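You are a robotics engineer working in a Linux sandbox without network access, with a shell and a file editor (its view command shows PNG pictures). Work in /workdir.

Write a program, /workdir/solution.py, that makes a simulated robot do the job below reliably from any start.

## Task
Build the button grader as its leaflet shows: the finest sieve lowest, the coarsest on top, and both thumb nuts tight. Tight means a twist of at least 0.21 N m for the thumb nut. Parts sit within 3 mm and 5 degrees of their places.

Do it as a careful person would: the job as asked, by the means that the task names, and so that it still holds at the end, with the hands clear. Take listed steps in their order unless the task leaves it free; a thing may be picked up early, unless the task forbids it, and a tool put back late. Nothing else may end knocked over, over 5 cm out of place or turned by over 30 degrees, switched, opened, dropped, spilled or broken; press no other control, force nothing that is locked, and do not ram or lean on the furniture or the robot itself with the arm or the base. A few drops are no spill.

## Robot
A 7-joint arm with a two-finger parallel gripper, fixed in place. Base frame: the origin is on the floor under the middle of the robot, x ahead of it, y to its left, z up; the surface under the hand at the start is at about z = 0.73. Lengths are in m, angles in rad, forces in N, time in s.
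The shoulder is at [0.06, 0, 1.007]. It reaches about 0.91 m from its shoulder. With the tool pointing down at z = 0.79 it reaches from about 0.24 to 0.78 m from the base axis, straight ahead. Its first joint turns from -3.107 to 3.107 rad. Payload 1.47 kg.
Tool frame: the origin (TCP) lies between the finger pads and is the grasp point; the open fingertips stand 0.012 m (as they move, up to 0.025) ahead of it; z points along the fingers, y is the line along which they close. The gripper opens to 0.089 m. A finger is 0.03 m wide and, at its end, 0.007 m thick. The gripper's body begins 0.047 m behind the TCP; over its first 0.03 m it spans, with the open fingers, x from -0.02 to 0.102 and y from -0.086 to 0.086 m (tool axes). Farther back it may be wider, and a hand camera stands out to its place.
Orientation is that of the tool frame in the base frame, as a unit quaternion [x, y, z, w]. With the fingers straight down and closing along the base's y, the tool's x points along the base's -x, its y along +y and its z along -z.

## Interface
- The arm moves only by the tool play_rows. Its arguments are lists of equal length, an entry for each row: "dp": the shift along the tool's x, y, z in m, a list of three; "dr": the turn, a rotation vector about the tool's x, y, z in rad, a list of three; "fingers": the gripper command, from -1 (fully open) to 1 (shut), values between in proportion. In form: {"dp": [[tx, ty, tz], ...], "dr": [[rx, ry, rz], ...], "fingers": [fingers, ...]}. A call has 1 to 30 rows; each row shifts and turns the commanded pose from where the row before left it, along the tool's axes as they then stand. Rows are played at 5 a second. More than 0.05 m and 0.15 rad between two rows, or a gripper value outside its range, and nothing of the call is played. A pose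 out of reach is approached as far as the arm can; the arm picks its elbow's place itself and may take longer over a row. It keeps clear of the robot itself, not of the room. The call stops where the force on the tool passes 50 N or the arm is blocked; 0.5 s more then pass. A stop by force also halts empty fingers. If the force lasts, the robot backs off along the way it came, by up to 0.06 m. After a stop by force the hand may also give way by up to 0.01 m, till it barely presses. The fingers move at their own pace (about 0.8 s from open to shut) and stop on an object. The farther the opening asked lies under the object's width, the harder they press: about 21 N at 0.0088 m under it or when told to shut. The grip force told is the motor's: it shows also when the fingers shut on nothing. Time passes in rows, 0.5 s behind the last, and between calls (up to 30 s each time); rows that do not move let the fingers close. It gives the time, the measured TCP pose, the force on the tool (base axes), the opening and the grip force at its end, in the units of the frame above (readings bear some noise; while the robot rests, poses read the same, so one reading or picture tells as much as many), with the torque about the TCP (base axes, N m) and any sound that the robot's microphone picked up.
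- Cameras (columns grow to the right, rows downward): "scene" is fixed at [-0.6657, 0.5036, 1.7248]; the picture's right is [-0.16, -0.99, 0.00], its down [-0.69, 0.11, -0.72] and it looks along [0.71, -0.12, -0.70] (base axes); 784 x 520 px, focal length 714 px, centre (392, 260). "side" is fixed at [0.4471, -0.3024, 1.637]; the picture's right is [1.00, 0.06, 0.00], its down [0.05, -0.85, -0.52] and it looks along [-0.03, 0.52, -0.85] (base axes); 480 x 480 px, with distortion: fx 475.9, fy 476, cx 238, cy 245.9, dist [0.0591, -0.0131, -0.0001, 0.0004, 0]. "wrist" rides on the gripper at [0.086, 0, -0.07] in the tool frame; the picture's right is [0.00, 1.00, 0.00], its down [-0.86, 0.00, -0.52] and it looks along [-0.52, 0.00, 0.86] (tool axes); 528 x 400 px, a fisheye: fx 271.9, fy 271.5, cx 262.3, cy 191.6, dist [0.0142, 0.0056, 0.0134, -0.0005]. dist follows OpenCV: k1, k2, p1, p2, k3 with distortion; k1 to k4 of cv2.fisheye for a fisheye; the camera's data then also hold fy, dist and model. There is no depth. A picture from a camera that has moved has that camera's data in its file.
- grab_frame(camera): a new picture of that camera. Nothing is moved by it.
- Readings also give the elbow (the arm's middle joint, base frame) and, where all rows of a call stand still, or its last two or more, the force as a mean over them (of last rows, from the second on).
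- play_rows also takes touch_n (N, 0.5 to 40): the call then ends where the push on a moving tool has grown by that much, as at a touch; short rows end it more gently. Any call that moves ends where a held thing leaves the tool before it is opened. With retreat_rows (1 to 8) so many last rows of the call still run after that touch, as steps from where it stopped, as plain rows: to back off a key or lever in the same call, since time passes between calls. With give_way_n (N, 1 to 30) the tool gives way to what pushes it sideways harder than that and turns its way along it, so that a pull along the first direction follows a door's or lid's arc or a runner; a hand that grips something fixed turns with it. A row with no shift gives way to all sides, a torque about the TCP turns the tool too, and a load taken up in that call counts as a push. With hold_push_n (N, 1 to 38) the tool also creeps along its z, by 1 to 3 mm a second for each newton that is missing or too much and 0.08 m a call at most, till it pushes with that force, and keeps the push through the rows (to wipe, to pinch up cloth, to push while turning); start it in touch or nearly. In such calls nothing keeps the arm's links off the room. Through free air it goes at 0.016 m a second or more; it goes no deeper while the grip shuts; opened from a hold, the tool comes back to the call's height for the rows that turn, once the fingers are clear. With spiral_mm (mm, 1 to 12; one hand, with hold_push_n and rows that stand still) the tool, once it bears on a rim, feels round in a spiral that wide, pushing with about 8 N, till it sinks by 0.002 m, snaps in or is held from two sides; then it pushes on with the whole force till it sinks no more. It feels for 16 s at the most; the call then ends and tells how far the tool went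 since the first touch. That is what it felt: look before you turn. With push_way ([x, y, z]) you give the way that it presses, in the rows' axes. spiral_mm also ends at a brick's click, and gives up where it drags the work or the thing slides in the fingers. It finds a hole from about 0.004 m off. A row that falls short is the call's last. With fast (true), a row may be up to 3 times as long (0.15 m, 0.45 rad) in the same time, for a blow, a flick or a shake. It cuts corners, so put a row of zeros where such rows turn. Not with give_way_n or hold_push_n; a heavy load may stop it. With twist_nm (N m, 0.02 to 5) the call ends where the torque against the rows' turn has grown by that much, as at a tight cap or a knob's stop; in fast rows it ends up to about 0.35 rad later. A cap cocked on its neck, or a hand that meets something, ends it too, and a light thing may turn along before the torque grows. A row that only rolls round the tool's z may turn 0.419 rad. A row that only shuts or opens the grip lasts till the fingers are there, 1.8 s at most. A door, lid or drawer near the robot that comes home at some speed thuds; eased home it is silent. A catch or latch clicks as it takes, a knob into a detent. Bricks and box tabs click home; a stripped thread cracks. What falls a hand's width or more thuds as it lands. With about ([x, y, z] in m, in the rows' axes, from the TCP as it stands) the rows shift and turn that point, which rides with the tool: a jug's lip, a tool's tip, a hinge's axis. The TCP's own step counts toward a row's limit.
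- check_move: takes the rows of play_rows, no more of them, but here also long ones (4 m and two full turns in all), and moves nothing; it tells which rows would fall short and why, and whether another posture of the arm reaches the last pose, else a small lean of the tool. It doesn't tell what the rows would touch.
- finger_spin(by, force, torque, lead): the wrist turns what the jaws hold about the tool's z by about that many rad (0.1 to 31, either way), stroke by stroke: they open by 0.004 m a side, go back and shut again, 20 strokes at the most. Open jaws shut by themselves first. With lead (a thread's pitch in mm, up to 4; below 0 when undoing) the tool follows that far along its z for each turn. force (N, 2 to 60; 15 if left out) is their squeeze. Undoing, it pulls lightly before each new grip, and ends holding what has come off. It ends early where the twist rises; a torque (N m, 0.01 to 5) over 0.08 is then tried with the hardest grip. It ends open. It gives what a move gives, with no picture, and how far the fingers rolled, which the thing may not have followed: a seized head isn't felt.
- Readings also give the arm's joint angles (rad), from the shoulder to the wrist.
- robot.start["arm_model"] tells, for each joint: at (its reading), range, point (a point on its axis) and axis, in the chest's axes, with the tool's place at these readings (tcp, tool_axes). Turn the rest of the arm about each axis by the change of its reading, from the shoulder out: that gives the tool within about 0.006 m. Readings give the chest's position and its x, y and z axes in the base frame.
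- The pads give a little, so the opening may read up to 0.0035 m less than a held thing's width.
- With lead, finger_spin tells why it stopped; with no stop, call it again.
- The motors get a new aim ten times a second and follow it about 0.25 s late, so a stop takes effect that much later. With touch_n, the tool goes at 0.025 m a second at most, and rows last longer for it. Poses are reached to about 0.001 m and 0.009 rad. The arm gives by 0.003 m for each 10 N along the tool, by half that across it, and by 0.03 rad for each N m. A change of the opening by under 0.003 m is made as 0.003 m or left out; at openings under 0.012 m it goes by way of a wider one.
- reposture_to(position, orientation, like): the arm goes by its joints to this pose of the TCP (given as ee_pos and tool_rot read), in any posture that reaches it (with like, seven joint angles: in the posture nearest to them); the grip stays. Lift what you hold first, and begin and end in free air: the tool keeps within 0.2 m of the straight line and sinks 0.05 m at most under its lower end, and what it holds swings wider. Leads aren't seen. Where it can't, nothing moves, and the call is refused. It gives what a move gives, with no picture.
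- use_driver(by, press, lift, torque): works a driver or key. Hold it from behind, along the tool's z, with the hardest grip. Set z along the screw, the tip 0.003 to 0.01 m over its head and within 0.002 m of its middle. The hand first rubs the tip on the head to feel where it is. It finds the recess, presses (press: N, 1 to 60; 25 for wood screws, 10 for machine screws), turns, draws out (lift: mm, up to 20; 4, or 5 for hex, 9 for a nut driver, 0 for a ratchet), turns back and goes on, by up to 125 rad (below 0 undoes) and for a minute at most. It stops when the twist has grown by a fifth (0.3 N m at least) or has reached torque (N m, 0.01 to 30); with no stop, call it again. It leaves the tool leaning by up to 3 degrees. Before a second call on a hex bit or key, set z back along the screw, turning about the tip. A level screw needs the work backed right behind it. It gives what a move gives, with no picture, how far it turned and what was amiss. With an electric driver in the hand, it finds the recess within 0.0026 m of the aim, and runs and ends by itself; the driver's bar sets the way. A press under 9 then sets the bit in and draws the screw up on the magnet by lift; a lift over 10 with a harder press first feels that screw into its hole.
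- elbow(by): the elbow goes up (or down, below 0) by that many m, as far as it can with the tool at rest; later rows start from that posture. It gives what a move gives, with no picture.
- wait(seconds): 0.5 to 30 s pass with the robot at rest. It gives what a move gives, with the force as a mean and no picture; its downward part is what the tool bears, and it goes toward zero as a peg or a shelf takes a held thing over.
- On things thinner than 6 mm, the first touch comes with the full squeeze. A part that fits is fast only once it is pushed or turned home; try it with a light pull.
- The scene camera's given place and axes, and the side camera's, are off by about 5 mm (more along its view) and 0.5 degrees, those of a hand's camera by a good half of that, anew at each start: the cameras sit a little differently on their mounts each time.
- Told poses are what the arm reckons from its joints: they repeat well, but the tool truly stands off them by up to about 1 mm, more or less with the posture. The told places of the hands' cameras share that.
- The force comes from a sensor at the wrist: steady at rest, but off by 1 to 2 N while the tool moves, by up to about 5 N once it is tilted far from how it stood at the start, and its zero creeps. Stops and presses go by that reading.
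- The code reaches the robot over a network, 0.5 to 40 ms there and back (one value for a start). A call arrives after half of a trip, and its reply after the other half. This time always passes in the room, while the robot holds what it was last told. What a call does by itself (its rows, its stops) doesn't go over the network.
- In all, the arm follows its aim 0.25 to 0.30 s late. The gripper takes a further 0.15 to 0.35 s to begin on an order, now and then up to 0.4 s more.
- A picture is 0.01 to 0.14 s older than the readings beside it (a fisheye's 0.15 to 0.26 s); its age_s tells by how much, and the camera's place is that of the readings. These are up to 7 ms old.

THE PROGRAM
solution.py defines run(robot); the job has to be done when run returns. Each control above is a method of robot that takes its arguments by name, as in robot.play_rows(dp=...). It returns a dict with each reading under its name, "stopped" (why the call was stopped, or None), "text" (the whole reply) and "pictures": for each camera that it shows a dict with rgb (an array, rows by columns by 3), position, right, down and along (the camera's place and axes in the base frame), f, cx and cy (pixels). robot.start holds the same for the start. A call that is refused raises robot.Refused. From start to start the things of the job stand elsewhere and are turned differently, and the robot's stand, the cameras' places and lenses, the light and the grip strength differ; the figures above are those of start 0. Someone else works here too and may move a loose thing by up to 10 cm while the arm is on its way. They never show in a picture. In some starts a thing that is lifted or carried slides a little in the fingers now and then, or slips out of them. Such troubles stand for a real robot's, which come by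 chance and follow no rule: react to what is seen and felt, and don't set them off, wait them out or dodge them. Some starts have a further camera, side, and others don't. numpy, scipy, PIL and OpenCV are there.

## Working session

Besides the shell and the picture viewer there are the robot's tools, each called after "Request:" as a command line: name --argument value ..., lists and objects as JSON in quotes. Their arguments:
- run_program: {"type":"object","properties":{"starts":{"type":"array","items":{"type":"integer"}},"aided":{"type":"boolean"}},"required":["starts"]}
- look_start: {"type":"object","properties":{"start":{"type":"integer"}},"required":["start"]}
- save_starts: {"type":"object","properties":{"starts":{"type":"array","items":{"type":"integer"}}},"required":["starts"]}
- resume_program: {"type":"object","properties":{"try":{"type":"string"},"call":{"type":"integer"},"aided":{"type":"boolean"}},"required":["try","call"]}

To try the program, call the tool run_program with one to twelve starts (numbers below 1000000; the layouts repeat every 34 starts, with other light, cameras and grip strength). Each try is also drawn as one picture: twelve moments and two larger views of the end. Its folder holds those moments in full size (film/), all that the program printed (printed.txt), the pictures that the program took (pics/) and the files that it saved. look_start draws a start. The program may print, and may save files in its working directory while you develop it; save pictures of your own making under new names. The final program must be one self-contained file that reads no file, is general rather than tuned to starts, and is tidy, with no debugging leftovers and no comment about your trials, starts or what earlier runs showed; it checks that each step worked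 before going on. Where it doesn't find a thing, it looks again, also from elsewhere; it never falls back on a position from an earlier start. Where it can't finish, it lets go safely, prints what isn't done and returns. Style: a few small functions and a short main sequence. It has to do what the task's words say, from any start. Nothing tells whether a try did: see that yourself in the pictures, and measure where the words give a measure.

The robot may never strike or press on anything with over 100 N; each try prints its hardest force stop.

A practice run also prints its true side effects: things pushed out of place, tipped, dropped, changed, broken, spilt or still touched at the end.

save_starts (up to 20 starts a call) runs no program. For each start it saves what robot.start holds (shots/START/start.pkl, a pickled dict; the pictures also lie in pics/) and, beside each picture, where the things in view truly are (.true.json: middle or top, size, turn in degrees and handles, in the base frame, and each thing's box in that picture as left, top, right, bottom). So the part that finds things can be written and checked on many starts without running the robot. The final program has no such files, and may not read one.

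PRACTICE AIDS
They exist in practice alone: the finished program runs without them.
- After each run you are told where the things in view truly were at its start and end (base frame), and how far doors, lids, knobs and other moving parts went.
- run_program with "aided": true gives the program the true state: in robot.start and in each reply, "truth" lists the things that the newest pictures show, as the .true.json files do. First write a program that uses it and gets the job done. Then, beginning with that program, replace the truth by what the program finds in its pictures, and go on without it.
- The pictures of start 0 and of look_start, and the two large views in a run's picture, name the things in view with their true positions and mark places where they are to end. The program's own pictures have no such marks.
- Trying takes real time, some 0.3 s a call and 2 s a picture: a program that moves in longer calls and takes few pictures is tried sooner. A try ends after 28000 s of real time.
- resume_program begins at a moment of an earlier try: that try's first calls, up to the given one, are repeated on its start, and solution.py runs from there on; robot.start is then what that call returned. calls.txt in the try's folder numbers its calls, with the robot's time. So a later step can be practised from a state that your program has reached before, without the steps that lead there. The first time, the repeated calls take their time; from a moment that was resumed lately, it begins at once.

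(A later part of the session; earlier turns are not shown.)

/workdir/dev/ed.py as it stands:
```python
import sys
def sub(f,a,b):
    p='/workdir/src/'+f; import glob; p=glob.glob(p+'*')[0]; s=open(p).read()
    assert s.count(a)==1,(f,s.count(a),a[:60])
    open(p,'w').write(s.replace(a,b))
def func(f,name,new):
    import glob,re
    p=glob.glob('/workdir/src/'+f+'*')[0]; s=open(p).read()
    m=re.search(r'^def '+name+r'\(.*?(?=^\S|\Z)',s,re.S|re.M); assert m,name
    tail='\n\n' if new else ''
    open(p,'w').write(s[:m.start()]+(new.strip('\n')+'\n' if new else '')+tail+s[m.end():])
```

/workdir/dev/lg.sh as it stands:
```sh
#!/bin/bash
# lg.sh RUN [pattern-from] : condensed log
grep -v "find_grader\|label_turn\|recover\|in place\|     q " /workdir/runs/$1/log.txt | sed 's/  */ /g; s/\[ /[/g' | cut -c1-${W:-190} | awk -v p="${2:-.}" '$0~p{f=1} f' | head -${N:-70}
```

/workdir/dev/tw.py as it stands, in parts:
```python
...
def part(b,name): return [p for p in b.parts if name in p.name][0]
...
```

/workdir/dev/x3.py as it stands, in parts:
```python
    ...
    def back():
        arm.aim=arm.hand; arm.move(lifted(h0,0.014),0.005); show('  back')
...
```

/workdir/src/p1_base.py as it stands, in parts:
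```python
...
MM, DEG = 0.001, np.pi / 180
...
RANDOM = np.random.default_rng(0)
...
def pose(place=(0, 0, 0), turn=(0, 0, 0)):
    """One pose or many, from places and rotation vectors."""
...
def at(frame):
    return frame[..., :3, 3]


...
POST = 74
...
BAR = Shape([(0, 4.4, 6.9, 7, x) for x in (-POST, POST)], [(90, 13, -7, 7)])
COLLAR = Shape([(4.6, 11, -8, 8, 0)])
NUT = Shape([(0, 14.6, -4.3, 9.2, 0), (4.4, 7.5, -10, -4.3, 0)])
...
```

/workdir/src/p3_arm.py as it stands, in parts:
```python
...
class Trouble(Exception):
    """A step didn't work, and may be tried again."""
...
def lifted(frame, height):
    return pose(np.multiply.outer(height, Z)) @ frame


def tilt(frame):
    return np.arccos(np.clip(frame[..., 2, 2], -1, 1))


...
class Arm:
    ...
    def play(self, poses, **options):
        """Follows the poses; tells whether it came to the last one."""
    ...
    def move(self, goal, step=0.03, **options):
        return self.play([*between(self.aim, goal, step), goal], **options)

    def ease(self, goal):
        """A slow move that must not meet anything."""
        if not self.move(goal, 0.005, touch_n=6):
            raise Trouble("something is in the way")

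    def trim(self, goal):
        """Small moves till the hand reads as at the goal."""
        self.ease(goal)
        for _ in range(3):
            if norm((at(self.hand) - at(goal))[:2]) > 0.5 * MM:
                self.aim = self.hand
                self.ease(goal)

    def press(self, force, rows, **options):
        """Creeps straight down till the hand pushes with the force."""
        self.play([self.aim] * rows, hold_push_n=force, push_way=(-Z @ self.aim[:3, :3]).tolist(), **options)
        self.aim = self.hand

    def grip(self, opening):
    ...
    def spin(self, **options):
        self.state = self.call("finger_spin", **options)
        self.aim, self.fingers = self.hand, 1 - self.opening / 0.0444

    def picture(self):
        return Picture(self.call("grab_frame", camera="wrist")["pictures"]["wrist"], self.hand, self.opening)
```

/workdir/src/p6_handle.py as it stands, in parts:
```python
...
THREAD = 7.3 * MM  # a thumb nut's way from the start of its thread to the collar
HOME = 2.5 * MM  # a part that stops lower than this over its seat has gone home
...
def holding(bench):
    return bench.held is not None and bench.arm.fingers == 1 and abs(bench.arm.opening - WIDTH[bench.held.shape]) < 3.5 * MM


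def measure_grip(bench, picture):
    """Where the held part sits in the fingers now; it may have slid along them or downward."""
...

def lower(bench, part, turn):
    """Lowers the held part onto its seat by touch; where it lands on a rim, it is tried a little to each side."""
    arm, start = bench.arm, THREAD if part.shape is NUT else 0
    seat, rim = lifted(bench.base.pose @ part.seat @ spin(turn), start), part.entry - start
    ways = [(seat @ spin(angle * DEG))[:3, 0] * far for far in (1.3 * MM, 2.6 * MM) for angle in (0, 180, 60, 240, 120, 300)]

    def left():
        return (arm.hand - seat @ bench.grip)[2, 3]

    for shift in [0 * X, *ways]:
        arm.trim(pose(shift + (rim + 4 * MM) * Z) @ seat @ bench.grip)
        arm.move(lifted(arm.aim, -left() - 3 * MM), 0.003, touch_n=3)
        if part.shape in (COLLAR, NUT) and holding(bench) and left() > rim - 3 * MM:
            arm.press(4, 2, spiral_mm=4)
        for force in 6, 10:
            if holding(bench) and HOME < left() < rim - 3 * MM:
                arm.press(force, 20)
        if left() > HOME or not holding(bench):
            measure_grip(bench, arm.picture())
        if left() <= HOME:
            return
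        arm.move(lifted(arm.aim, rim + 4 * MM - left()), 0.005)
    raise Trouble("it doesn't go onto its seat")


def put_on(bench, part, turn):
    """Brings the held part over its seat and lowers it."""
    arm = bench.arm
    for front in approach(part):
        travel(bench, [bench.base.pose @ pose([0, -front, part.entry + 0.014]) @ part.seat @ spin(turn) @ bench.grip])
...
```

```bash
cd /workdir/dev; grep "WIGG\|TRY\|PECK\|Trace\|TROUB" ../runs/029_start11/log.txt | sed 's/  */ /g; s/^\[[^]]*\]//; s/,//g' | cut -c1-130
```

```text
 TRY 0 1.2 0 [-0.2 1.2 44.5 -0.0 0.0 0.1]
 WIGGLE [0.9 0.5 30.0 -0.4 0.1 -0.4]
 PECK 0 [-6.5 -4.0 -0.4] [0.9 -0.2 29.0 -1.0 0.1 -0.4]
 PECK 1 [-6.3 -3.1 -0.8] [1.1 -0.2 28.6 -0.7 0.2 -0.5]
 PECK 2 [-5.9 -2.8 -0.9] [1.1 -0.1 27.2 -0.2 0.2 -0.5]
 PECK 3 [-4.9 -1.3 -0.8] [0.9 -0.1 28.3 -0.3 0.2 -0.5]
 PECK 4 [-3.4 -0.6 -0.4] [1.1 0.0 30.7 -0.2 0.2 -0.5]
 PECK 5 [-2.4 1.7 -0.7] [1.1 0.1 19.4 -0.1 0.1 -0.5]
 PECK 6 [-0.1 0.2 -0.1] [0.9 -0.2 19.2 -0.1 0.1 -0.5]
 PECK 7 [0.1 0.1 -0.3] [1.3 -0.7 19.2 -0.1 0.2 -0.8]
 PECK 8 [-2.4 0.3 1.5] [1.1 -0.3 19.4 -0.3 -0.2 -0.6]
 PECK 9 [-0.3 -0.3 -0.4] [-0.2 -0.3 19.2 -0.2 -0.2 -0.6]
 PECK 10 [-0.2 0.3 -0.3] [0.1 -0.2 19.3 -0.2 -0.3 -0.6]
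 PECK 11 [-2.3 -1.7 -0.1] [-0.4 -1.0 1.1 -0.7 -0.2 -0.6]
 TRY 0 1.2 0 [0.3 1.7 44.3 0.1 0.0 -0.2]
 WIGGLE [1.5 0.8 21.5 -0.4 0.3 -0.2]
 PECK 0 [-4.4 -2.3 -0.3] [1.3 0.2 22.6 0.1 0.4 -0.2]
 PECK 1 [-2.8 -0.7 0.0] [1.3 0.2 23.9 0.1 0.4 -0.2]
 PECK 2 [-3.1 -0.4 0.1] [1.4 0.2 19.4 0.3 0.3 -0.2]
 PECK 3 [-2.3 -1.5 2.8] [1.4 0.1 19.4 -0.1 0.2 -0.3]
 PECK 4 [0.2 0.0 0.1] [1.4 0.1 19.3 -0.1 0.2 -0.3]
 PECK 5 [0.2 0.1 0.1] [1.2 -0.1 19.1 -0.1 0.2 -0.3]
 PECK 6 [0.0 0.3 0.1] [1.1 -0.1 18.7 -0.1 0.3 -0.3]
 PECK 7 [-0.3 -0.5 -0.5] [0.9 -0.1 19.6 -0.1 0.3 0.2]
 PECK 8 [-0.1 0.1 0.0] [1.1 -0.0 18.9 -0.1 0.0 0.2]
 PECK 9 [0.0 0.1 0.1] [1.3 -1.0 19.2 -0.1 0.3 0.2]
 PECK 10 [0.4 2.0 -1.2] [1.4 -1.2 19.2 -0.1 0.3 0.2]
 PECK 11 [-0.1 0.4 0.0] [1.4 -0.6 19.1 -0.1 0.3 0.3]
 PECK 12 [0.1 0.0 0.3] [1.4 -1.1 19.3 -0.1 0.3 0.3]
 PECK 13 [0.3 2.2 -1.8] [1.5 -1.1 19.1 -0.1 0.3 -0.5]
 PECK 14 [1.1 1.0 1.6] [0.6 -0.7 18.4 -0.1 0.3 -0.8]
 PECK 15 [-0.2 0.2 0.3] [1.2 -0.8 19.5 -0.1 0.3 -0.7]
 PECK 16 [0.1 0.1 0.3] [1.2 -0.7 1.4 -0.1 0.3 -0.7]
 TRY -1.2 0 0 [-0.9 -0.2 44.1 0.2 0.3 0.1]
 WIGGLE [0.8 0.1 1.0 -0.1 0.2 -0.3]
 TRY -1.2 0 0 [-1.8 -0.6 44.6 0.1 0.2 0.0]
 WIGGLE [0.7 0.4 14.8 -0.2 0.0 -0.1]
 PECK 0 [-2.8 -2.6 3.5] [0.3 0.8 1.3 -0.5 0.2 -0.1]
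 TRY 0 -1.2 0 [0.6 -0.8 1.6 -0.2 -0.0 -0.0]
 TRY 0 -1.2 0 [1.1 -0.7 1.3 0.0 -0.1 -0.1]
 TRY 1.2 0 0 [1.2 0.4 17.5 -0.0 0.3 -0.4]
 PECK 0 [-1.9 1.5 0.0] [0.9 1.1 1.4 -0.1 -0.4 0.2]
 TRY 1.2 0 0 [1.0 -0.4 43.9 -0.2 -0.3 0.0]
 WIGGLE [0.7 -0.5 10.7 -0.4 0.3 -0.2]
 PECK 0 [-4.9 -0.6 2.6] [0.8 -0.7 9.8 -0.1 0.0 -0.2]
 PECK 1 [-3.5 1.2 -2.2] [0.9 -0.6 9.5 -0.3 -0.1 -0.2]
 PECK 2 [-3.7 1.5 -0.8] [0.9 -0.6 6.3 -0.2 -0.2 -0.2]
 PECK 3 [-2.1 1.8 -0.1] [0.7 -0.5 3.7 -0.1 -0.2 -0.2]
 PECK 4 [-2.8 0.3 -0.4] [1.0 -0.4 1.5 -0.1 -0.1 -0.2]
 TRY 0 0 0.9 [0.3 0.8 45.2 0.3 0.1 1.2]
 WIGGLE [1.2 0.5 19.6 -0.4 0.2 0.5]
 PECK 0 [-3.2 -0.4 -1.5] [1.0 0.8 20.7 -0.2 0.1 0.3]
 PECK 1 [-3.0 -0.3 -1.2] [1.1 0.9 20.5 0.1 0.5 -0.0]
 PECK 2 [-2.6 -0.2 -0.9] [1.1 0.7 19.5 -0.0 0.5 0.0]
 PECK 3 [-0.5 -0.1 -0.3] [1.1 0.8 21.7 0.1 0.5 0.1]
 PECK 4 [-1.1 0.9 0.1] [1.4 0.5 19.4 0.1 0.5 0.1]
 PECK 5 [-0.4 0.0 0.0] [1.3 0.7 19.5 0.1 0.5 0.1]
 PECK 6 [0.2 -0.1 0.0] [0.9 -0.7 1.5 0.1 0.5 -0.0]
 TRY 0 0 -0.9 [-0.7 -0.3 43.3 0.1 0.2 -1.0]
 WIGGLE [0.5 -0.5 10.2 -0.1 0.2 -0.6]
 PECK 0 [-5.3 -2.0 5.3] [0.7 0.1 6.9 -0.6 -0.2 -0.3]
 PECK 1 [-2.3 0.5 0.4] [0.7 -0.6 7.5 -0.1 -1.0 -0.6]
 PECK 2 [-0.3 -0.1 0.8] [0.8 0.1 4.6 -0.0 -0.7 -0.3]
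 PECK 3 [-2.4 -1.6 1.5] [0.9 -0.0 1.1 0.1 -0.4 -0.3]
 TRY 0.8 0.8 -0.6 [0.4 0.5 43.8 -0.1 0.1 -0.3]
 WIGGLE [1.3 0.1 10.2 -0.4 0.3 -0.2]
 PECK 0 [-4.7 -2.1 3.2] [1.2 -0.0 10.4 -1.0 -0.2 -0.1]
 PECK 1 [-4.2 -0.4 -0.4] [1.2 0.1 11.1 -0.3 -0.2 -0.1]
 PECK 2 [-4.8 -0.6 -0.3] [1.2 0.1 11.1 -0.6 0.2 -0.2]
 PECK 3 [-3.5 -0.2 3.1] [1.3 -0.1 9.9 -0.7 -0.1 -0.1]
 PECK 4 [-3.5 -0.3 2.7] [1.1 -0.2 1.5 -0.9 -0.4 -0.2]
 TRY 0.8 -0.8 0.6 [1.0 -0.9 19.7 0.1 0.4 0.5]
 PECK 0 [-0.2 0.1 -3.5] [0.6 -0.8 19.6 0.1 0.2 0.6]
 PECK 1 [0.3 0.4 -0.5] [0.3 -0.8 1.6 0.1 0.2 0.1]
 TRY 2 0 0 [2.0 0.3 43.7 0.2 0.2 0.1]
 WIGGLE [1.2 0.3 10.8 -0.2 0.3 -0.3]
 PECK 0 [-6.8 -1.7 2.3] [1.3 -0.2 5.4 -0.6 0.3 -0.3]
 PECK 1 [0.0 0.1 0.1] [1.2 0.1 0.9 -0.6 0.3 -0.3]
 TRY 0 2 0 [0.3 2.0 44.0 -0.3 0.2 0.3]
 WIGGLE [1.0 0.4 26.3 -0.8 0.5 -0.1]
 PECK 0 [-4.7 -3.6 0.0] [1.1 0.9 25.8 -0.9 0.6 -0.1]
 PECK 1 [-5.3 -4.2 0.1] [1.2 0.9 26.2 -0.5 0.5 -0.2]
 PECK 2 [-3.6 -4.1 0.5] [1.0 0.8 27.9 -0.3 0.1 -0.2]
 PECK 3 [-2.9 -2.7 -0.1] [0.9 0.7 28.6 -0.1 0.1 -0.2]
 PECK 4 [-2.2 -2.3 3.5] [1.1 0.8 18.9 -0.0 0.3 -0.2]
 PECK 5 [-2.4 -0.8 1.9] [1.2 0.8 18.8 -0.3 0.3 0.1]
 PECK 6 [0.2 -0.1 0.1] [0.7 0.3 18.6 -0.3 0.5 0.1]
 PECK 7 [0.0 0.0 0.1] [-0.5 0.5 18.2 -0.3 0.3 0.1]
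 PECK 8 [1.2 -1.2 0.3] [-0.9 -0.3 18.8 -0.3 0.3 0.2]
 PECK 9 [0.9 0.3 -0.5] [0.5 -0.1 0.8 -0.3 0.5 0.2]
 TRY -1.5 -1.5 0.5 [-2.1 -1.1 44.0 -0.2 0.1 0.3]
 WIGGLE [0.9 0.1 32.9 -0.0 -0.1 0.1]
 PECK 0 [-2.3 -1.8 -2.0] [0.2 -0.2 28.7 -0.3 0.1 -0.5]
 PECK 1 [-2.6 -2.1 3.1] [0.0 -0.3 18.2 -0.5 0.2 -0.4]
 PECK 2 [0.0 -0.2 -0.1] [-0.1 -0.0 18.2 -0.5 0.2 -0.4]
 PECK 3 [-0.5 -0.3 0.4] [-0.2 0.2 18.9 -0.5 0.2 -0.4]
 PECK 4 [-1.9 -1.2 0.4] [0.5 -0.2 19.5 -0.3 0.6 0.1]
 PECK 5 [-0.8 -1.1 -1.4] [0.9 -0.2 19.4 -0.3 0.6 0.2]
 PECK 6 [-0.3 -0.1 -0.4] [1.0 -0.2 19.3 -0.3 0.6 0.2]
 PECK 7 [-0.1 0.0 -0.1] [0.1 -0.2 18.4 -0.3 0.5 -0.8]
 PECK 8 [-1.1 -0.9 1.6] [0.2 -0.8 18.2 -0.5 0.6 -0.9]
 PECK 9 [-0.4 0.0 0.1] [-0.4 -0.6 19.0 0.1 -0.2 -1.0]
 PECK 10 [2.3 -0.1 1.4] [-0.0 -0.6 1.2 0.2 -0.2 -0.3]
 TRY 0 0 1.3 [-0.4 0.0 44.2 -0.2 0.3 1.2]
 WIGGLE [1.2 0.2 37.5 -0.7 -0.2 0.3]
 PECK 0 [-3.2 -1.6 -3.2] [1.4 0.1 39.7 -0.5 0.6 0.2]
 PECK 1 [-3.1 0.1 -2.2] [1.5 0.3 39.3 -0.5 0.6 0.0]
 PECK 2 [-2.6 0.0 -0.7] [1.5 0.4 27.1 -0.5 0.6 -0.1]
 PECK 3 [-1.4 -2.2 -0.5] [1.5 0.3 19.0 -0.7 0.7 -0.1]
 PECK 4 [-0.1 0.0 -0.3] [0.8 0.4 20.3 -0.7 0.7 -0.3]
 PECK 5 [-0.2 -0.1 0.4] [0.6 0.2 18.4 -0.7 0.7 -0.3]
 PECK 6 [0.1 -0.3 0.0] [1.6 0.4 18.9 -0.8 0.6 -0.2]
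 PECK 7 [-1.0 1.0 0.0] [1.5 -0.2 19.1 -0.4 0.8 -0.3]
 PECK 8 [-0.1 0.2 0.0] [1.6 -0.1 19.5 -0.4 0.9 -0.2]
 PECK 9 [-0.2 0.1 0.0] [1.2 0.2 19.1 -0.4 0.9 -0.3]
 PECK 10 [0.1 0.2 0.0] [1.0 -1.0 1.3 -0.8 1.4 -0.3]
```

```bash
cd /workdir/dev; cat > e1.py <<'E'
from ed import *
sub('p3','''    def press(self, force, rows, **options):
        """Creeps straight down till the hand pushes with the force."""
        self.play([self.aim] * rows, hold_push_n=force, push_way=(-Z @ self.aim[:3, :3]).tolist(), **options)
        self.aim = self.hand
''','''    def press(self, force, rows, wiggle=0.0, **options):
        """Creeps straight down till the hand pushes with the force; with wiggle, it circles out that far and back."""
        share = np.linspace(0, 1, rows)
        steps = np.cos(np.outer(share, [20, 20, 45]) - [0, np.pi / 2, 0]) * np.interp(share, [0, 0.8, 1], [0, wiggle, 0])[:, None]
        poses = [sidestep(self.aim, step * [1, 1, 0.25]) for step in steps]
        self.play(poses, hold_push_n=force, push_way=(-Z @ self.aim[:3, :3]).tolist(), **options)
        self.aim = self.hand

    def rub(self):
        """What pushes the hand sideways, along x and y and round the vertical (as a force at the studs)."""
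        return np.r_[self.state["ft_force"][:2], self.state["moment"][2] / (POST * MM)]

    def peck(self, depth, calm):
        """Lifts a part that has caught on a stud, shifts it at random and away from what rubs, and lowers it again by touch."""
        self.play([sidestep(lifted(self.aim, 2 * MM), RANDOM.normal(size=3) * [0.4, 0.4, 0.25] * MM)] * 3)
        self.play([sidestep(self.hand, np.clip((self.rub() - calm) / 4, -0.7, 0.7) * MM)] * 2)
        self.move(lifted(self.aim, -depth - 2 * MM), 0.003, touch_n=3)
''')
sub('p3','''def tilt(frame):''','''def sidestep(frame, step):
    """The frame shifted along x and y, and turned round the vertical by a way measured at the studs."""
    turned = spin(step[2] / (POST * MM)) @ frame
    turned[:3, 3] = at(frame) + [*step[:2], 0]
    return turned


def tilt(frame):''')
func('p6','lower','''
def lower(bench, part, turn):
    """Lowers the held part onto its seat by touch; where it lands on a rim, it is tried a little to each side."""
    arm, start = bench.arm, THREAD if part.shape is NUT else 0
    seat, rim = lifted(bench.base.pose @ part.seat @ spin(turn), start), part.entry - start
    ways = [(seat @ spin(angle * DEG))[:3, 0] * far for far in (1.3 * MM, 2.6 * MM) for angle in (0, 180, 60, 240, 120, 300)]

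    def left():
        return (arm.hand - seat @ bench.grip)[2, 3]

    for shift in [0 * X, *ways]:
        arm.trim(pose(shift + (rim + 4 * MM) * Z) @ seat @ bench.grip)
        arm.play([arm.aim] * 2)
        calm = arm.rub()
        arm.move(lifted(arm.aim, -left() - 3 * MM), 0.003, touch_n=3)
        if holding(bench) and left() > rim - 3 * MM and part.shape is BAR:
            arm.press(3, 30, wiggle=3 * MM)
        elif holding(bench) and left() > rim - 3 * MM and part.shape in (COLLAR, NUT):
            arm.press(4, 2, spiral_mm=4)
        for count in range(25 if part.shape in (BAR, COLLAR) else 2):
            if holding(bench) and HOME < left() < rim - 3 * MM:
                arm.peck(left() + 3 * MM, calm) if part.shape in (BAR, COLLAR) else arm.press(6 + 4 * count, 20)
        if left() > HOME or not holding(bench):
            measure_grip(bench, arm.picture())
        if left() <= HOME:
            return
        arm.move(lifted(arm.aim, rim + 4 * MM - left()), 0.005)
    raise Trouble("it doesn't go onto its seat")
''')
E
python e1.py
for r in ../runs/026* ../runs/022* ../runs/016*; do echo $r; awk '/measure_grip/{n=$5" "$6} /play  stop/{print n, $0}' $r/log.txt | grep -v "clamp" | sed 's/  */ /g' | cut -c1-120 | head -12; done
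```

```text
../runs/026_start105
left collar [c377 p93 cpu72] play stop: row 2: it sank and bears again, or is held from two sides pos [404.3 366.5 951.5
left thumb [c446 p107 cpu85] play stop: row 2: it sank and bears again, or is held from two sides pos [406.9 371. 976.8]
../runs/026_start106
right thumb [c601 p136 cpu109] play stop: row 2: it sank and bears again, or is held from two sides pos [477.2 301. 977.
../runs/026_start111
right collar [c402 p98 cpu107] play stop: row 2: it sank and bears again, or is held from two sides pos [442.1 335.6 951
left collar [c431 p105 cpu115] play stop: row 2: it sank and bears again, or is held from two sides pos [336.8 443.2 952
right thumb [c462 p112 cpu122] play stop: row 2: it sank and bears again, or is held from two sides pos [439.1 333.3 978
left thumb [c496 p119 cpu129] play stop: row 2: it sank and bears again, or is held from two sides pos [337.6 442.3 976.
../runs/026_start116
right collar [c376 p91 cpu70] play stop: None pos [512.4 266.8 951.7] F [-2.5 -1.1 7.1] Mz 0.000 w 21.2 t 595.9 
left collar [c408 p98 cpu77] play stop: None pos [407.1 370.1 952.4] F [-1.3 -1.6 5.6] Mz 0.010 w 21.6 t 650.9 
../runs/026_start123
catch pan [c54 p14 cpu24] play stop: None pos [356.5 355.5 790.9] F [-1. 0.5 3.8] Mz 0.040 w 5.3 t 102.1 
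right collar [c437 p97 cpu71] play stop: row 2: it sank and bears again, or is held from two sides pos [440.2 332.6 952.
left collar [c469 p104 cpu77] play stop: row 2: it sank and bears again, or is held from two sides pos [337.8 441. 951.2
right thumb [c500 p111 cpu83] play stop: row 2: it sank and bears again, or is held from two sides pos [440.6 334.4 976.
../runs/026_start124
left collar [c463 p106 cpu84] play stop: None pos [337.5 441.5 951.8] F [-1. 1.1 6. ] Mz 0.000 w 22.1 t 720.0 
right thumb [c521 p118 cpu95] play stop: row 2: it sank and bears again, or is held from two sides pos [442.5 336.1 977.
../runs/026_start134
right thumb [c569 p125 cpu92] play stop: row 2: it sank and bears again, or is held from two sides pos [476.4 301.8 976.
left thumb [c606 p132 cpu99] play stop: row 2: it sank and bears again, or is held from two sides pos [372.6 408.2 977.1
../runs/026_start60
orange sieve [c230 p56 cpu46] play stop: row 7: the held thing left the tool pos [393.7 239.9 816. ] F [0.6 0. 0.4] Mz -
right thumb [c1837 p174 cpu167] play stop: row 2: it sank and bears again, or is held from two sides pos [544.1 228.1 97
../runs/022_start11
../runs/022_start19
../runs/022_start20
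right collar [c396 p93 cpu81] play stop: row 2: it sank and bears again, or is held from two sides pos [ 549.9 -122.9 95
right thumb [c460 p107 cpu96] play stop: row 2: it sank and bears again, or is held from two sides pos [ 550.1 -123.6 97
left thumb [c497 p114 cpu104] play stop: row 2: it sank and bears again, or is held from two sides pos [552.2 24.8 976.7
../runs/022_start60
../runs/016_start19
../runs/016_start2
../runs/016_start24
right thumb [c424 p108 cpu73] play stop: row 6: the held thing left the tool pos [658.9 73.8 799.4] F [ 0.2 -0.2 -0.4] M
left thumb [c522 p129 cpu83] play stop: row 19: the held thing left the tool pos [438.3 297.1 977.9] F [-0.7 1. -0.6] Mz
../runs/016_start26
```

```bash
cd /workdir/dev; N=12 ./lg.sh 026_start116 "close_on right collar"; echo; N=40 ./lg.sh 026_start106 "examine green"
```

```text
[c343 p84 cpu64] close_on right collar at [685.8 -82.8 741.8] tilt 87.5 yaw -35.9 | err [0.8 0.2 0.8] ttilt 90 tyaw -127.0 part-in-hand [-4.1 0. 22.5] lean 80.0 w 21.2 hand lean 7
[c345 p85 cpu64] measure_grip right collar at [685.6 -82.4 782.3] tilt 89.8 yaw -34.5 | err [0.6 -0.4 1.3] ttilt 89 tyaw -129.0 part-in-hand [-4.2 -0.3 21.9] lean 82.2 w 21.2
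[c348 p85 cpu64] play 3 stop: row 8: TOUCH pos [638.8 49.8 766. ] F [-0.5 0.6 1.3] Mz -0.080 w 21.2 t 544.3 
[c351 p85 cpu64] set_down 
[c360 p88 cpu65] examine right collar at [653.4 50.2 747. ] tilt 0.0 yaw 1.1 | err [-0.6 0.2 0. ] ttilt 0 tyaw -165.0
[c367 p89 cpu69] play 5 stop: None pos [654.1 49.9 766.4] F [0. 0.1 0.1] Mz 0.000 w 42.4 t 576.9 
[c368 p89 cpu69] close_on right collar at [653.3 49.9 747.3] tilt 0.3 yaw 1.1 | err [-0.7 -0.1 0.3] ttilt 0 tyaw -165.0 part-in-hand [-1. -0. 19.3] lean 0.0 w 21.2 hand lean 0
[c370 p90 cpu69] measure_grip right collar at [653. 50.2 788. ] tilt 0.1 yaw -0.1 | err [-1. 0.2 1. ] ttilt 0 tyaw -165.0 part-in-hand [-1.1 -0.1 19. ] lean 0.4 w 21.2
[c373 p91 cpu69] measure_grip right collar at [510.9 266.9 973.5] tilt 0.8 yaw 29.1 | err [-1.1 -0.1 0.5] ttilt 0 tyaw -134.0 part-in-hand [-1.1 -0.5 18.9] lean 1.1 w 21.2
[c375 p91 cpu70] play 3 stop: row 12: TOUCH pos [512.3 266.9 954.6] F [0. 0.3 0.3] Mz -0.010 w 21.2 t 591.4 
[c376 p91 cpu70] play stop: None pos [512.4 266.8 951.7] F [-2.5 -1.1 7.1] Mz 0.000 w 21.2 t 595.9 
[c376 p91 cpu70] lower 

[c126 p31 cpu33] examine green sieve at [573.5 240.8 753. ] tilt 0.0 yaw -45.1 | err [0.5 0.8 0. ] ttilt 0 tyaw -45.0
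[c133 p32 cpu33] play 5 stop: None pos [596.4 280. 775.6] F [0.5 0.3 -0.7] Mz 0.020 w 24.8 t 214.8 
[c134 p32 cpu33] close_on green sieve at [572.6 239. 754.2] tilt 0.5 yaw -44.8 | err [-0.4 -1. 1.2] ttilt 0 tyaw -45.0 part-in-hand [-0.3 47.3 21.8] lean 0.0 w 5.3 hand lean 0
[c135 p32 cpu33] play 6 stop: row 7: the held thing left the tool pos [596.3 280.1 805.6] F [0.3 0.2 -0.8] Mz 0.010 w 0.0 t 218.3 
[c135 p32 cpu33] PRINT green sieve: something is in the way
[c142 p33 cpu33] repo stop: None pos [595.5 100.8 1034.2] F [0.1 0.2 -1. ] Mz 0.010 w 18.7 t 227.8 
[c143 p33 cpu33] repo stop: None pos [595.5 100.8 1034.3] F [0.1 0. -0.9] Mz 0.020 w 18.7 t 228.9 
[c144 p33 cpu33] repo stop: None pos [595.5 100.8 1034.3] F [0.1 0.2 -0.8] Mz 0.010 w 18.7 t 229.9 
[c148 p34 cpu33] repo stop: None pos [383.9 314. 1035.1] F [0.4 0.2 -0.8] Mz 0.030 w 18.7 t 234.3 
[c151 p35 cpu42] survey 
 green sieve at [572.9 239.1 753.2] tilt 1.1 yaw -0.2 | err [0.9 -0.9 0.2] ttilt 0 tyaw -44.0
 yellow sieve at [217.9 596.1 766.1] tilt 11.6 yaw 0.2 | err [1.9 -1.9 13.1] ttilt 0 tyaw -45.0
 orange sieve at [470.3 138.5 756.4] tilt 24.8 yaw -0.5 | err [0.3 0.5 3.4] ttilt 0 tyaw -45.0
 red sieve at [312.4 501.9 753.4] tilt 1.2 yaw 0.1 | err [1.4 -0.1 0.4] ttilt 0 tyaw -45.0
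 cover at [114.1 495.1 753.9] tilt 1.7 yaw -0.1 | err [1.1 0.1 0.9] ttilt 0 tyaw -45.0
 clamp bar at [315.5 243.9 758.7] tilt 0.0 yaw -45.0 | err [0.5 -0.1 0.7] ttilt 0 tyaw -45.0
 right collar at [623.8 22.6 750. ] tilt 0.0 yaw 0.0 | err [0.8 -3.4 3. ] ttilt 0 tyaw -118.0
 left collar at [528.4 68.8 750. ] tilt 0.0 yaw 0.0 | err [0.4 -3.2 3. ] ttilt 0 tyaw -36.0
 right thumb nut at [581.2 -76.3 750. ] tilt 0.0 yaw 0.0 | err [1.2 -3.3 1. ] ttilt 0 tyaw 109.0
 left thumb nut at [586.6 -3.8 750. ] tilt 0.0 yaw 0.0 | err [0.6 0.2 1. ] ttilt 0 tyaw -141.0
[c152 p35 cpu42] repo stop: None pos [187.2 511.7 1035.1] F [0.3 0.1 -0.7] Mz 0.020 w 18.7 t 247.8 
[c156 p36 cpu42] repo stop: None pos [528.3 161.3 865.9] F [0.4 0. -0.5] Mz 0.020 w 18.7 t 253.8 
[c171 p41 cpu44] examine green sieve at [572.3 239.9 753. ] tilt 0.0 yaw -43.7 | err [0.3 -0.1 0. ] ttilt 0 tyaw -44.0
[c178 p42 cpu45] play 5 stop: None pos [603.8 273.4 776.1] F [0.1 0. -0.7] Mz 0.020 w 24.8 t 287.4 
[c179 p42 cpu45] close_on green sieve at [571.8 238.6 752.7] tilt 0.3 yaw -43.6 | err [-0.2 -1.4 -0.3] ttilt 0 tyaw -44.0 part-in-hand [0.6 47.3 23.1] lean 0.0 w 5.5 hand lean 0
[c181 p43 cpu45] measure_grip green sieve at [570.9 238.8 793.2] tilt 0.1 yaw -43.8 | err [-0.1 -0.2 1.2] ttilt 0 tyaw -44.0 part-in-hand [-0.1 47.8 21.8] lean 0.3 w 5.5
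[c184 p44 cpu46] measure_grip green sieve at [335.9 263.6 829.1] tilt 0.2 yaw -47.2 | err [-0.1 -0.4 0.1] ttilt 1 tyaw -47.0 part-in-hand [1.3 47.9 23.6] lean 0.4 w 5.3
[c187 p45 cpu47] measure_grip green sieve at [423.8 353.5 824.5] tilt 0.7 yaw -45.2 | err [-0.2 -0.5 0.5] ttilt 2 tyaw -45.0 part-in-hand [1. 48. 31.2] lean 0.4 w 5.5
[c190 p45 cpu47] play 3 stop: row 6: TOUCH pos [456.4 389.4 841.9] F [0. 0.3 -0.5] Mz 0.020 w 5.5 t 305.3 
[c190 p45 cpu47] lower 
[c194 p46 cpu48] confirm green sieve True off [0.8 1.2 0.9 0.1 -0.2 -0. ] at [425.5 353.7 811.9] tilt 0.2 yaw -45.3 | err [0.5 -0.3 0.9] ttilt 0 tyaw -45.0
[c201 p48 cpu50] repo stop: None pos [157.1 563.9 892.3] F [0. 0.5 -1. ] Mz 0.010 w 18.7 t 324.5 
[c213 p52 cpu51] examine yellow sieve at [216.8 597.4 753. ] tilt 0.0 yaw -45.3 | err [0.8 -0.6 0. ] ttilt 0 tyaw -45.0
[c220 p53 cpu51] play 5 stop: None pos [169.1 596.8 775.4] F [-0.2 0. -0.7] Mz 0.010 w 24.8 t 350.6 
[c221 p53 cpu51] close_on yellow sieve at [216.6 597. 754.2] tilt 0.4 yaw -45.2 | err [0.6 -1. 1.2] ttilt 0 tyaw -45.0 part-in-hand [0.3 47.3 21.5] lean 0.0 w 5.5 hand lean 0
[c223 p54 cpu52] measure_grip yellow sieve at [217. 596.6 794. ] tilt 0.5 yaw -45.5 | err [1. -0.4 1. ] ttilt 0 tyaw -46.0 part-in-hand [0.2 47.9 21.6] lean 0.2 w 5.5
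[c226 p55 cpu52] measure_grip yellow sieve at [336.7 264.9 851.4] tilt 0.6 yaw -44.9 | err [0.7 -0.1 0.4] ttilt 0 tyaw -46.0 part-in-hand [-0. 47.8 21.7] lean 0.7 w 5.5
[c229 p56 cpu53] measure_grip yellow sieve at [424.9 353.6 853.8] tilt 0.2 yaw -44.8 | err [0.9 -0.4 0.8] ttilt 1 tyaw -46.0 part-in-hand [-0. 48. 22.1] lean 0.3 w 5.5
[c234 p56 cpu53] play 3 stop: row 6: TOUCH pos [376.3 353.8 854.6] F [0.1 0.1 -0.2] Mz 0.010 w 5.5 t 368.9 
[c234 p56 cpu53] lower 
```

```bash
cd /workdir/dev; python - <<'E'
from ed import *
sub('p3','''            raise Trouble("something is in the way")''','''            raise Trouble(self.state["stopped"] or "the arm fell short")''')
E
grep -c "short" ../runs/026_start60/log.txt; W=200 N=2000 ./lg.sh 026_start60 "confirm left collar" | grep -v "short\|repo\|^ " | head -70;  grep "short" ../runs/026_start60/log.txt | sed 's/^\[[^]]*\]//; s/[0-9.]\+/N/g' | sort | uniq -c | sort -rn | head
```

```text
968
[c473 p110 cpu102] confirm left collar True off [-0.4 -0.6 1.4 0. 0. 135. ] at [443.1 334.6 933.4] tilt 0.0 yaw 89.9 | err [1.1 -0.4 1.4] ttilt 0 tyaw -75.0
[c482 p113 cpu104] examine right thumb nut at [736.5 -129.6 741.2] tilt 178.5 yaw 161.1 | err [1.5 0.4 1.2] ttilt 180 tyaw 60.0
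[c489 p114 cpu105] play 5 stop: None pos [734. -136. 758.8] F [-0.1 -0.2 0.5] Mz -0.020 w 50.0 t 793.2 
[c490 p114 cpu105] close_on right thumb nut at [734.8 -132.5 740.5] tilt 178.7 yaw 140.4 | err [-0.2 -2.5 0.5] ttilt 180 tyaw 60.0 part-in-hand [-0.2 -0. 18.8] lean 170.0 w 29.6 hand lean 10
[c492 p115 cpu105] measure_grip right thumb nut at [735. -131.4 781.9] tilt 178.3 yaw -7.6 | err [-1. -2.4 1.9] ttilt 180 tyaw 60.0 part-in-hand [-1.1 0.6 17.6] lean 171.4 w 29.6
[c495 p115 cpu105] play 3 stop: row 8: TOUCH pos [635.6 56.4 767.8] F [0.2 0.1 -0.1] Mz -0.030 w 29.2 t 805.8 
[c498 p115 cpu105] set_down 
[c597 p117 cpu107] examine TROUBLE no free way
[c597 p117 cpu107] PRINT right thumb nut: no free way; looking again
[c624 p120 cpu110] survey 
[c699 p120 cpu111] examine TROUBLE no free way
[c699 p120 cpu111] PRINT right thumb nut: no free way; looking again
[c729 p123 cpu114] survey 
[c867 p124 cpu116] examine TROUBLE no free way
[c867 p124 cpu116] PRINT right thumb nut: no free way; looking again
[c898 p127 cpu120] survey 
[c918 p130 cpu123] examine right thumb nut at [638.3 -38.4 749. ] tilt 0.0 yaw -120.0 | err [-0.7 -1.4 0. ] ttilt 0 tyaw -89.0
[c944 p131 cpu125] close_on TROUBLE the fingers met something
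[c944 p131 cpu125] PRINT right thumb nut: the fingers met something
[c1105 p133 cpu127] examine TROUBLE no free way
[c1105 p133 cpu127] PRINT right thumb nut: no free way; looking again
[c1135 p136 cpu130] survey 
[c1161 p139 cpu132] examine right thumb nut at [638.1 -39.2 749. ] tilt 0.0 yaw 179.5 | err [-0.9 -2.2 0. ] ttilt 0 tyaw -89.0
[c1198 p140 cpu135] play 5 stop: None pos [630.9 -36.4 768.1] F [-0.1 0. 0.4] Mz -0.020 w 49.6 t 1011.5 
[c1199 p140 cpu135] close_on right thumb nut at [638.5 -38.7 749.3] tilt 0.2 yaw 179.4 | err [-0.5 -1.7 0.3] ttilt 0 tyaw -89.0 part-in-hand [7.9 0. 18.9] lean 0.0 w 29.2 hand lean 0
[c1201 p141 cpu135] measure_grip right thumb nut at [637.8 -38.7 788.1] tilt 1.1 yaw 176.7 | err [-0.2 -0.7 0.1] ttilt 0 tyaw -90.0 part-in-hand [7.6 0.1 19.4] lean 1.3 w 29.2
[c1207 p141 cpu135] PRINT right thumb nut: no free way
[c1210 p141 cpu135] play 3 stop: row 8: TOUCH pos [620.5 -50.3 768.1] F [0.1 0.1 1. ] Mz -0.010 w 29.2 t 1021.1 
[c1213 p141 cpu135] set_down 
[c1297 p142 cpu136] examine TROUBLE no free way
[c1297 p142 cpu136] PRINT right thumb nut: no free way; looking again
[c1328 p145 cpu140] survey 
[c1354 p148 cpu142] examine right thumb nut at [628.6 -51.1 749. ] tilt 0.0 yaw 120.0 | err [-0.4 -1.1 0. ] ttilt 0 tyaw -74.0
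[c1364 p149 cpu144] play 5 stop: None pos [628. -50.9 768.2] F [-0.2 0.1 0.3] Mz 0.000 w 49.6 t 1096.8 
[c1365 p149 cpu144] close_on right thumb nut at [628.4 -50.9 749.1] tilt 0.1 yaw 120.0 | err [-0.6 -0.9 0.1] ttilt 0 tyaw -74.0 part-in-hand [0.3 0. 19.3] lean 0.0 w 28.7 hand lean 0
[c1367 p150 cpu144] measure_grip right thumb nut at [628.3 -50.9 788.8] tilt 0.9 yaw 119.8 | err [-0.7 -0.9 -0.2] ttilt 0 tyaw -75.0 part-in-hand [-0.3 0.1 19.6] lean 1.0 w 28.7
[c1373 p150 cpu144] PRINT right thumb nut: no free way
[c1376 p150 cpu144] play 3 stop: row 9: TOUCH pos [628.3 -50.1 768.5] F [-0.4 0.3 1. ] Mz -0.010 w 28.7 t 1107.1 
[c1379 p150 cpu144] set_down 
[c1469 p151 cpu145] examine TROUBLE no free way
[c1469 p151 cpu145] PRINT right thumb nut: no free way; looking again
[c1500 p154 cpu148] survey 
[c1521 p157 cpu150] examine right thumb nut at [629. -50.7 749. ] tilt 0.0 yaw -180.0 | err [0. -1.7 0. ] ttilt 0 tyaw -45.0
[c1528 p158 cpu151] play 5 stop: None pos [628.4 -50. 768.4] F [0.1 0.1 0.6] Mz -0.010 w 49.6 t 1180.9 
[c1529 p158 cpu151] close_on right thumb nut at [629.1 -50.1 748.9] tilt 0.2 yaw 180.0 | err [0.1 -1.1 -0.1] ttilt 0 tyaw -45.0 part-in-hand [0.6 0. 19.6] lean 0.0 w 28.7 hand lean 0
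[c1531 p159 cpu152] measure_grip right thumb nut at [629.1 -50.9 788.3] tilt 3.4 yaw 179.1 | err [0.1 -0.9 0.3] ttilt 0 tyaw -45.0 part-in-hand [0.4 0.7 19. ] lean 3.3 w 28.7
[c1537 p159 cpu152] PRINT right thumb nut: no free way
[c1540 p159 cpu152] play 3 stop: None pos [626.9 -49.8 780.7] F [-0.1 0. -0.4] Mz 0.000 w 28.7 t 1189.5 
[c1543 p159 cpu152] set_down 
[c1650 p162 cpu155] examine right thumb nut at [626.7 -50.9 749. ] tilt 0.0 yaw 178.6 | err [-0.3 -1.9 0. ] ttilt 0 tyaw -46.0
[c1660 p163 cpu157] play 5 stop: None pos [622.1 -49.7 768.4] F [-0.1 -0.1 0.3] Mz -0.010 w 49.6 t 1226.7 
[c1661 p163 cpu157] close_on right thumb nut at [626.5 -49.6 747.7] tilt 0.2 yaw 178.6 | err [-0.5 -0.6 -1.3] ttilt 0 tyaw -46.0 part-in-hand [4.5 0. 19.7] lean 0.0 w 28.7 hand lean 0
[c1663 p164 cpu157] measure_grip right thumb nut at [626.7 -50.8 788.8] tilt 1.5 yaw 178.8 | err [-0.3 -0.8 -0.2] ttilt 1 tyaw -46.0 part-in-hand [3.9 0.5 18.6] lean 1.6 w 28.7
[c1669 p164 cpu157] PRINT right thumb nut: no free way
[c1672 p164 cpu158] play 3 stop: row 9: TOUCH pos [623.8 -50.3 767.3] F [-0.8 0. 0.6] Mz -0.010 w 28.7 t 1236.3 
[c1675 p164 cpu158] set_down 
[c1771 p165 cpu159] examine TROUBLE no free way
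[c1771 p165 cpu159] PRINT right thumb nut: no free way; looking again
[c1802 p168 cpu162] survey 
[c1821 p171 cpu164] examine right thumb nut at [628.9 -50.9 749. ] tilt 0.0 yaw -120.0 | err [-0.1 -1.9 0. ] ttilt 0 tyaw -45.0
[c1828 p172 cpu165] play 5 stop: None pos [626.2 -50.1 768.6] F [-0.4 -0.2 0.5] Mz 0.000 w 49.6 t 1312.6 
[c1829 p172 cpu165] close_on right thumb nut at [629.9 -50.9 749.3] tilt 0.3 yaw -119.8 | err [0.9 -1.9 0.3] ttilt 0 tyaw -45.0 part-in-hand [3.6 -0. 19.4] lean 0.0 w 29.9 hand lean 0
[c1831 p173 cpu166] measure_grip right thumb nut at [628.9 -51.7 789.2] tilt 0.8 yaw -120.7 | err [-0.1 -0.7 0.2] ttilt 0 tyaw -45.0 part-in-hand [3.1 0.5 19.1] lean 0.6 w 29.9
[c1834 p174 cpu166] measure_grip right thumb nut at [547.2 230.4 975.5] tilt 2.7 yaw -72.7 | err [0.2 -0.6 -0.5] ttilt 1 tyaw 1.0 part-in-hand [2.8 -0.2 19.9] lean 3.1 w 29.9
[c1836 p174 cpu167] play 3 stop: row 4: TOUCH pos [544. 228.4 980.9] F [-0.8 -0.2 -0.7] Mz 0.000 w 29.9 t 1326.3 
[c1837 p174 cpu167] play stop: row 2: it sank and bears again, or is held from two sides pos [544.1 228.1 976.9] F [0. 0.9 0.9] Mz -0.020 w 29.9 t 1334.5 
[c1837 p174 cpu167] lower 
[c1840 p174 cpu167] fing stop: None pos [547.8 230.4 973.4] F [-0.5 -0.3 0.7] Mz 0.000 w 45.2 t 1402.3 
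[c1841 p174 cpu167] fing stop: None pos [547.8 230.3 970.2] F [-0.4 0.3 0.1] Mz -0.010 w 45.2 t 1466.1 
[c1842 p174 cpu167] fing stop: the twist at the wrist rose to the torque asked for pos [547.9 230. 969.3] F [-0.5 0. 0.4] Mz 0.000 w 45.6 t 1501.6 
    106    short row N, N, N (row N: joint N at its end (N is at the shoulder); short by N m and N rad; another posture of the arm reaches the last pose)
    103    short row N, N (row N: joint N at its end (N is at the shoulder); short by N m and N rad; another posture of the arm reaches the last pose)
     75    short row N, N, N (row N: the arm is stretched; short by N m and N rad; another posture of the arm reaches the last pose)
     43    short row N, N, N, N (row N: joint N at its end (N is at the shoulder); short by N m and N rad; another posture of the arm reaches the last pose)
     40    short row N, N, N, N (row N: the arm is stretched; short by N m and N rad; another posture of the arm reaches the last pose)
     35    short row N, N (row N: joint N, N at its end (N is at the shoulder); short by N m and N rad; another posture of the arm reaches the last pose)
     35    short row N (row N: joint N at its end (N is at the shoulder); short by N m and N rad; another posture of the arm reaches the last pose)
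     32    short row N, N, N, N (row N: joint N at its end (N is at the shoulder); short by N m and N rad; another posture of the arm reaches the last pos
     31    short row N, N (row N: the arm is stretched; short by N m and N rad; another posture of the arm reaches the last pose)
     21    short row N (row N: joint N, N at its end (N is at the shoulder); short by N m and N rad; another posture of the arm reaches the last pose)
```

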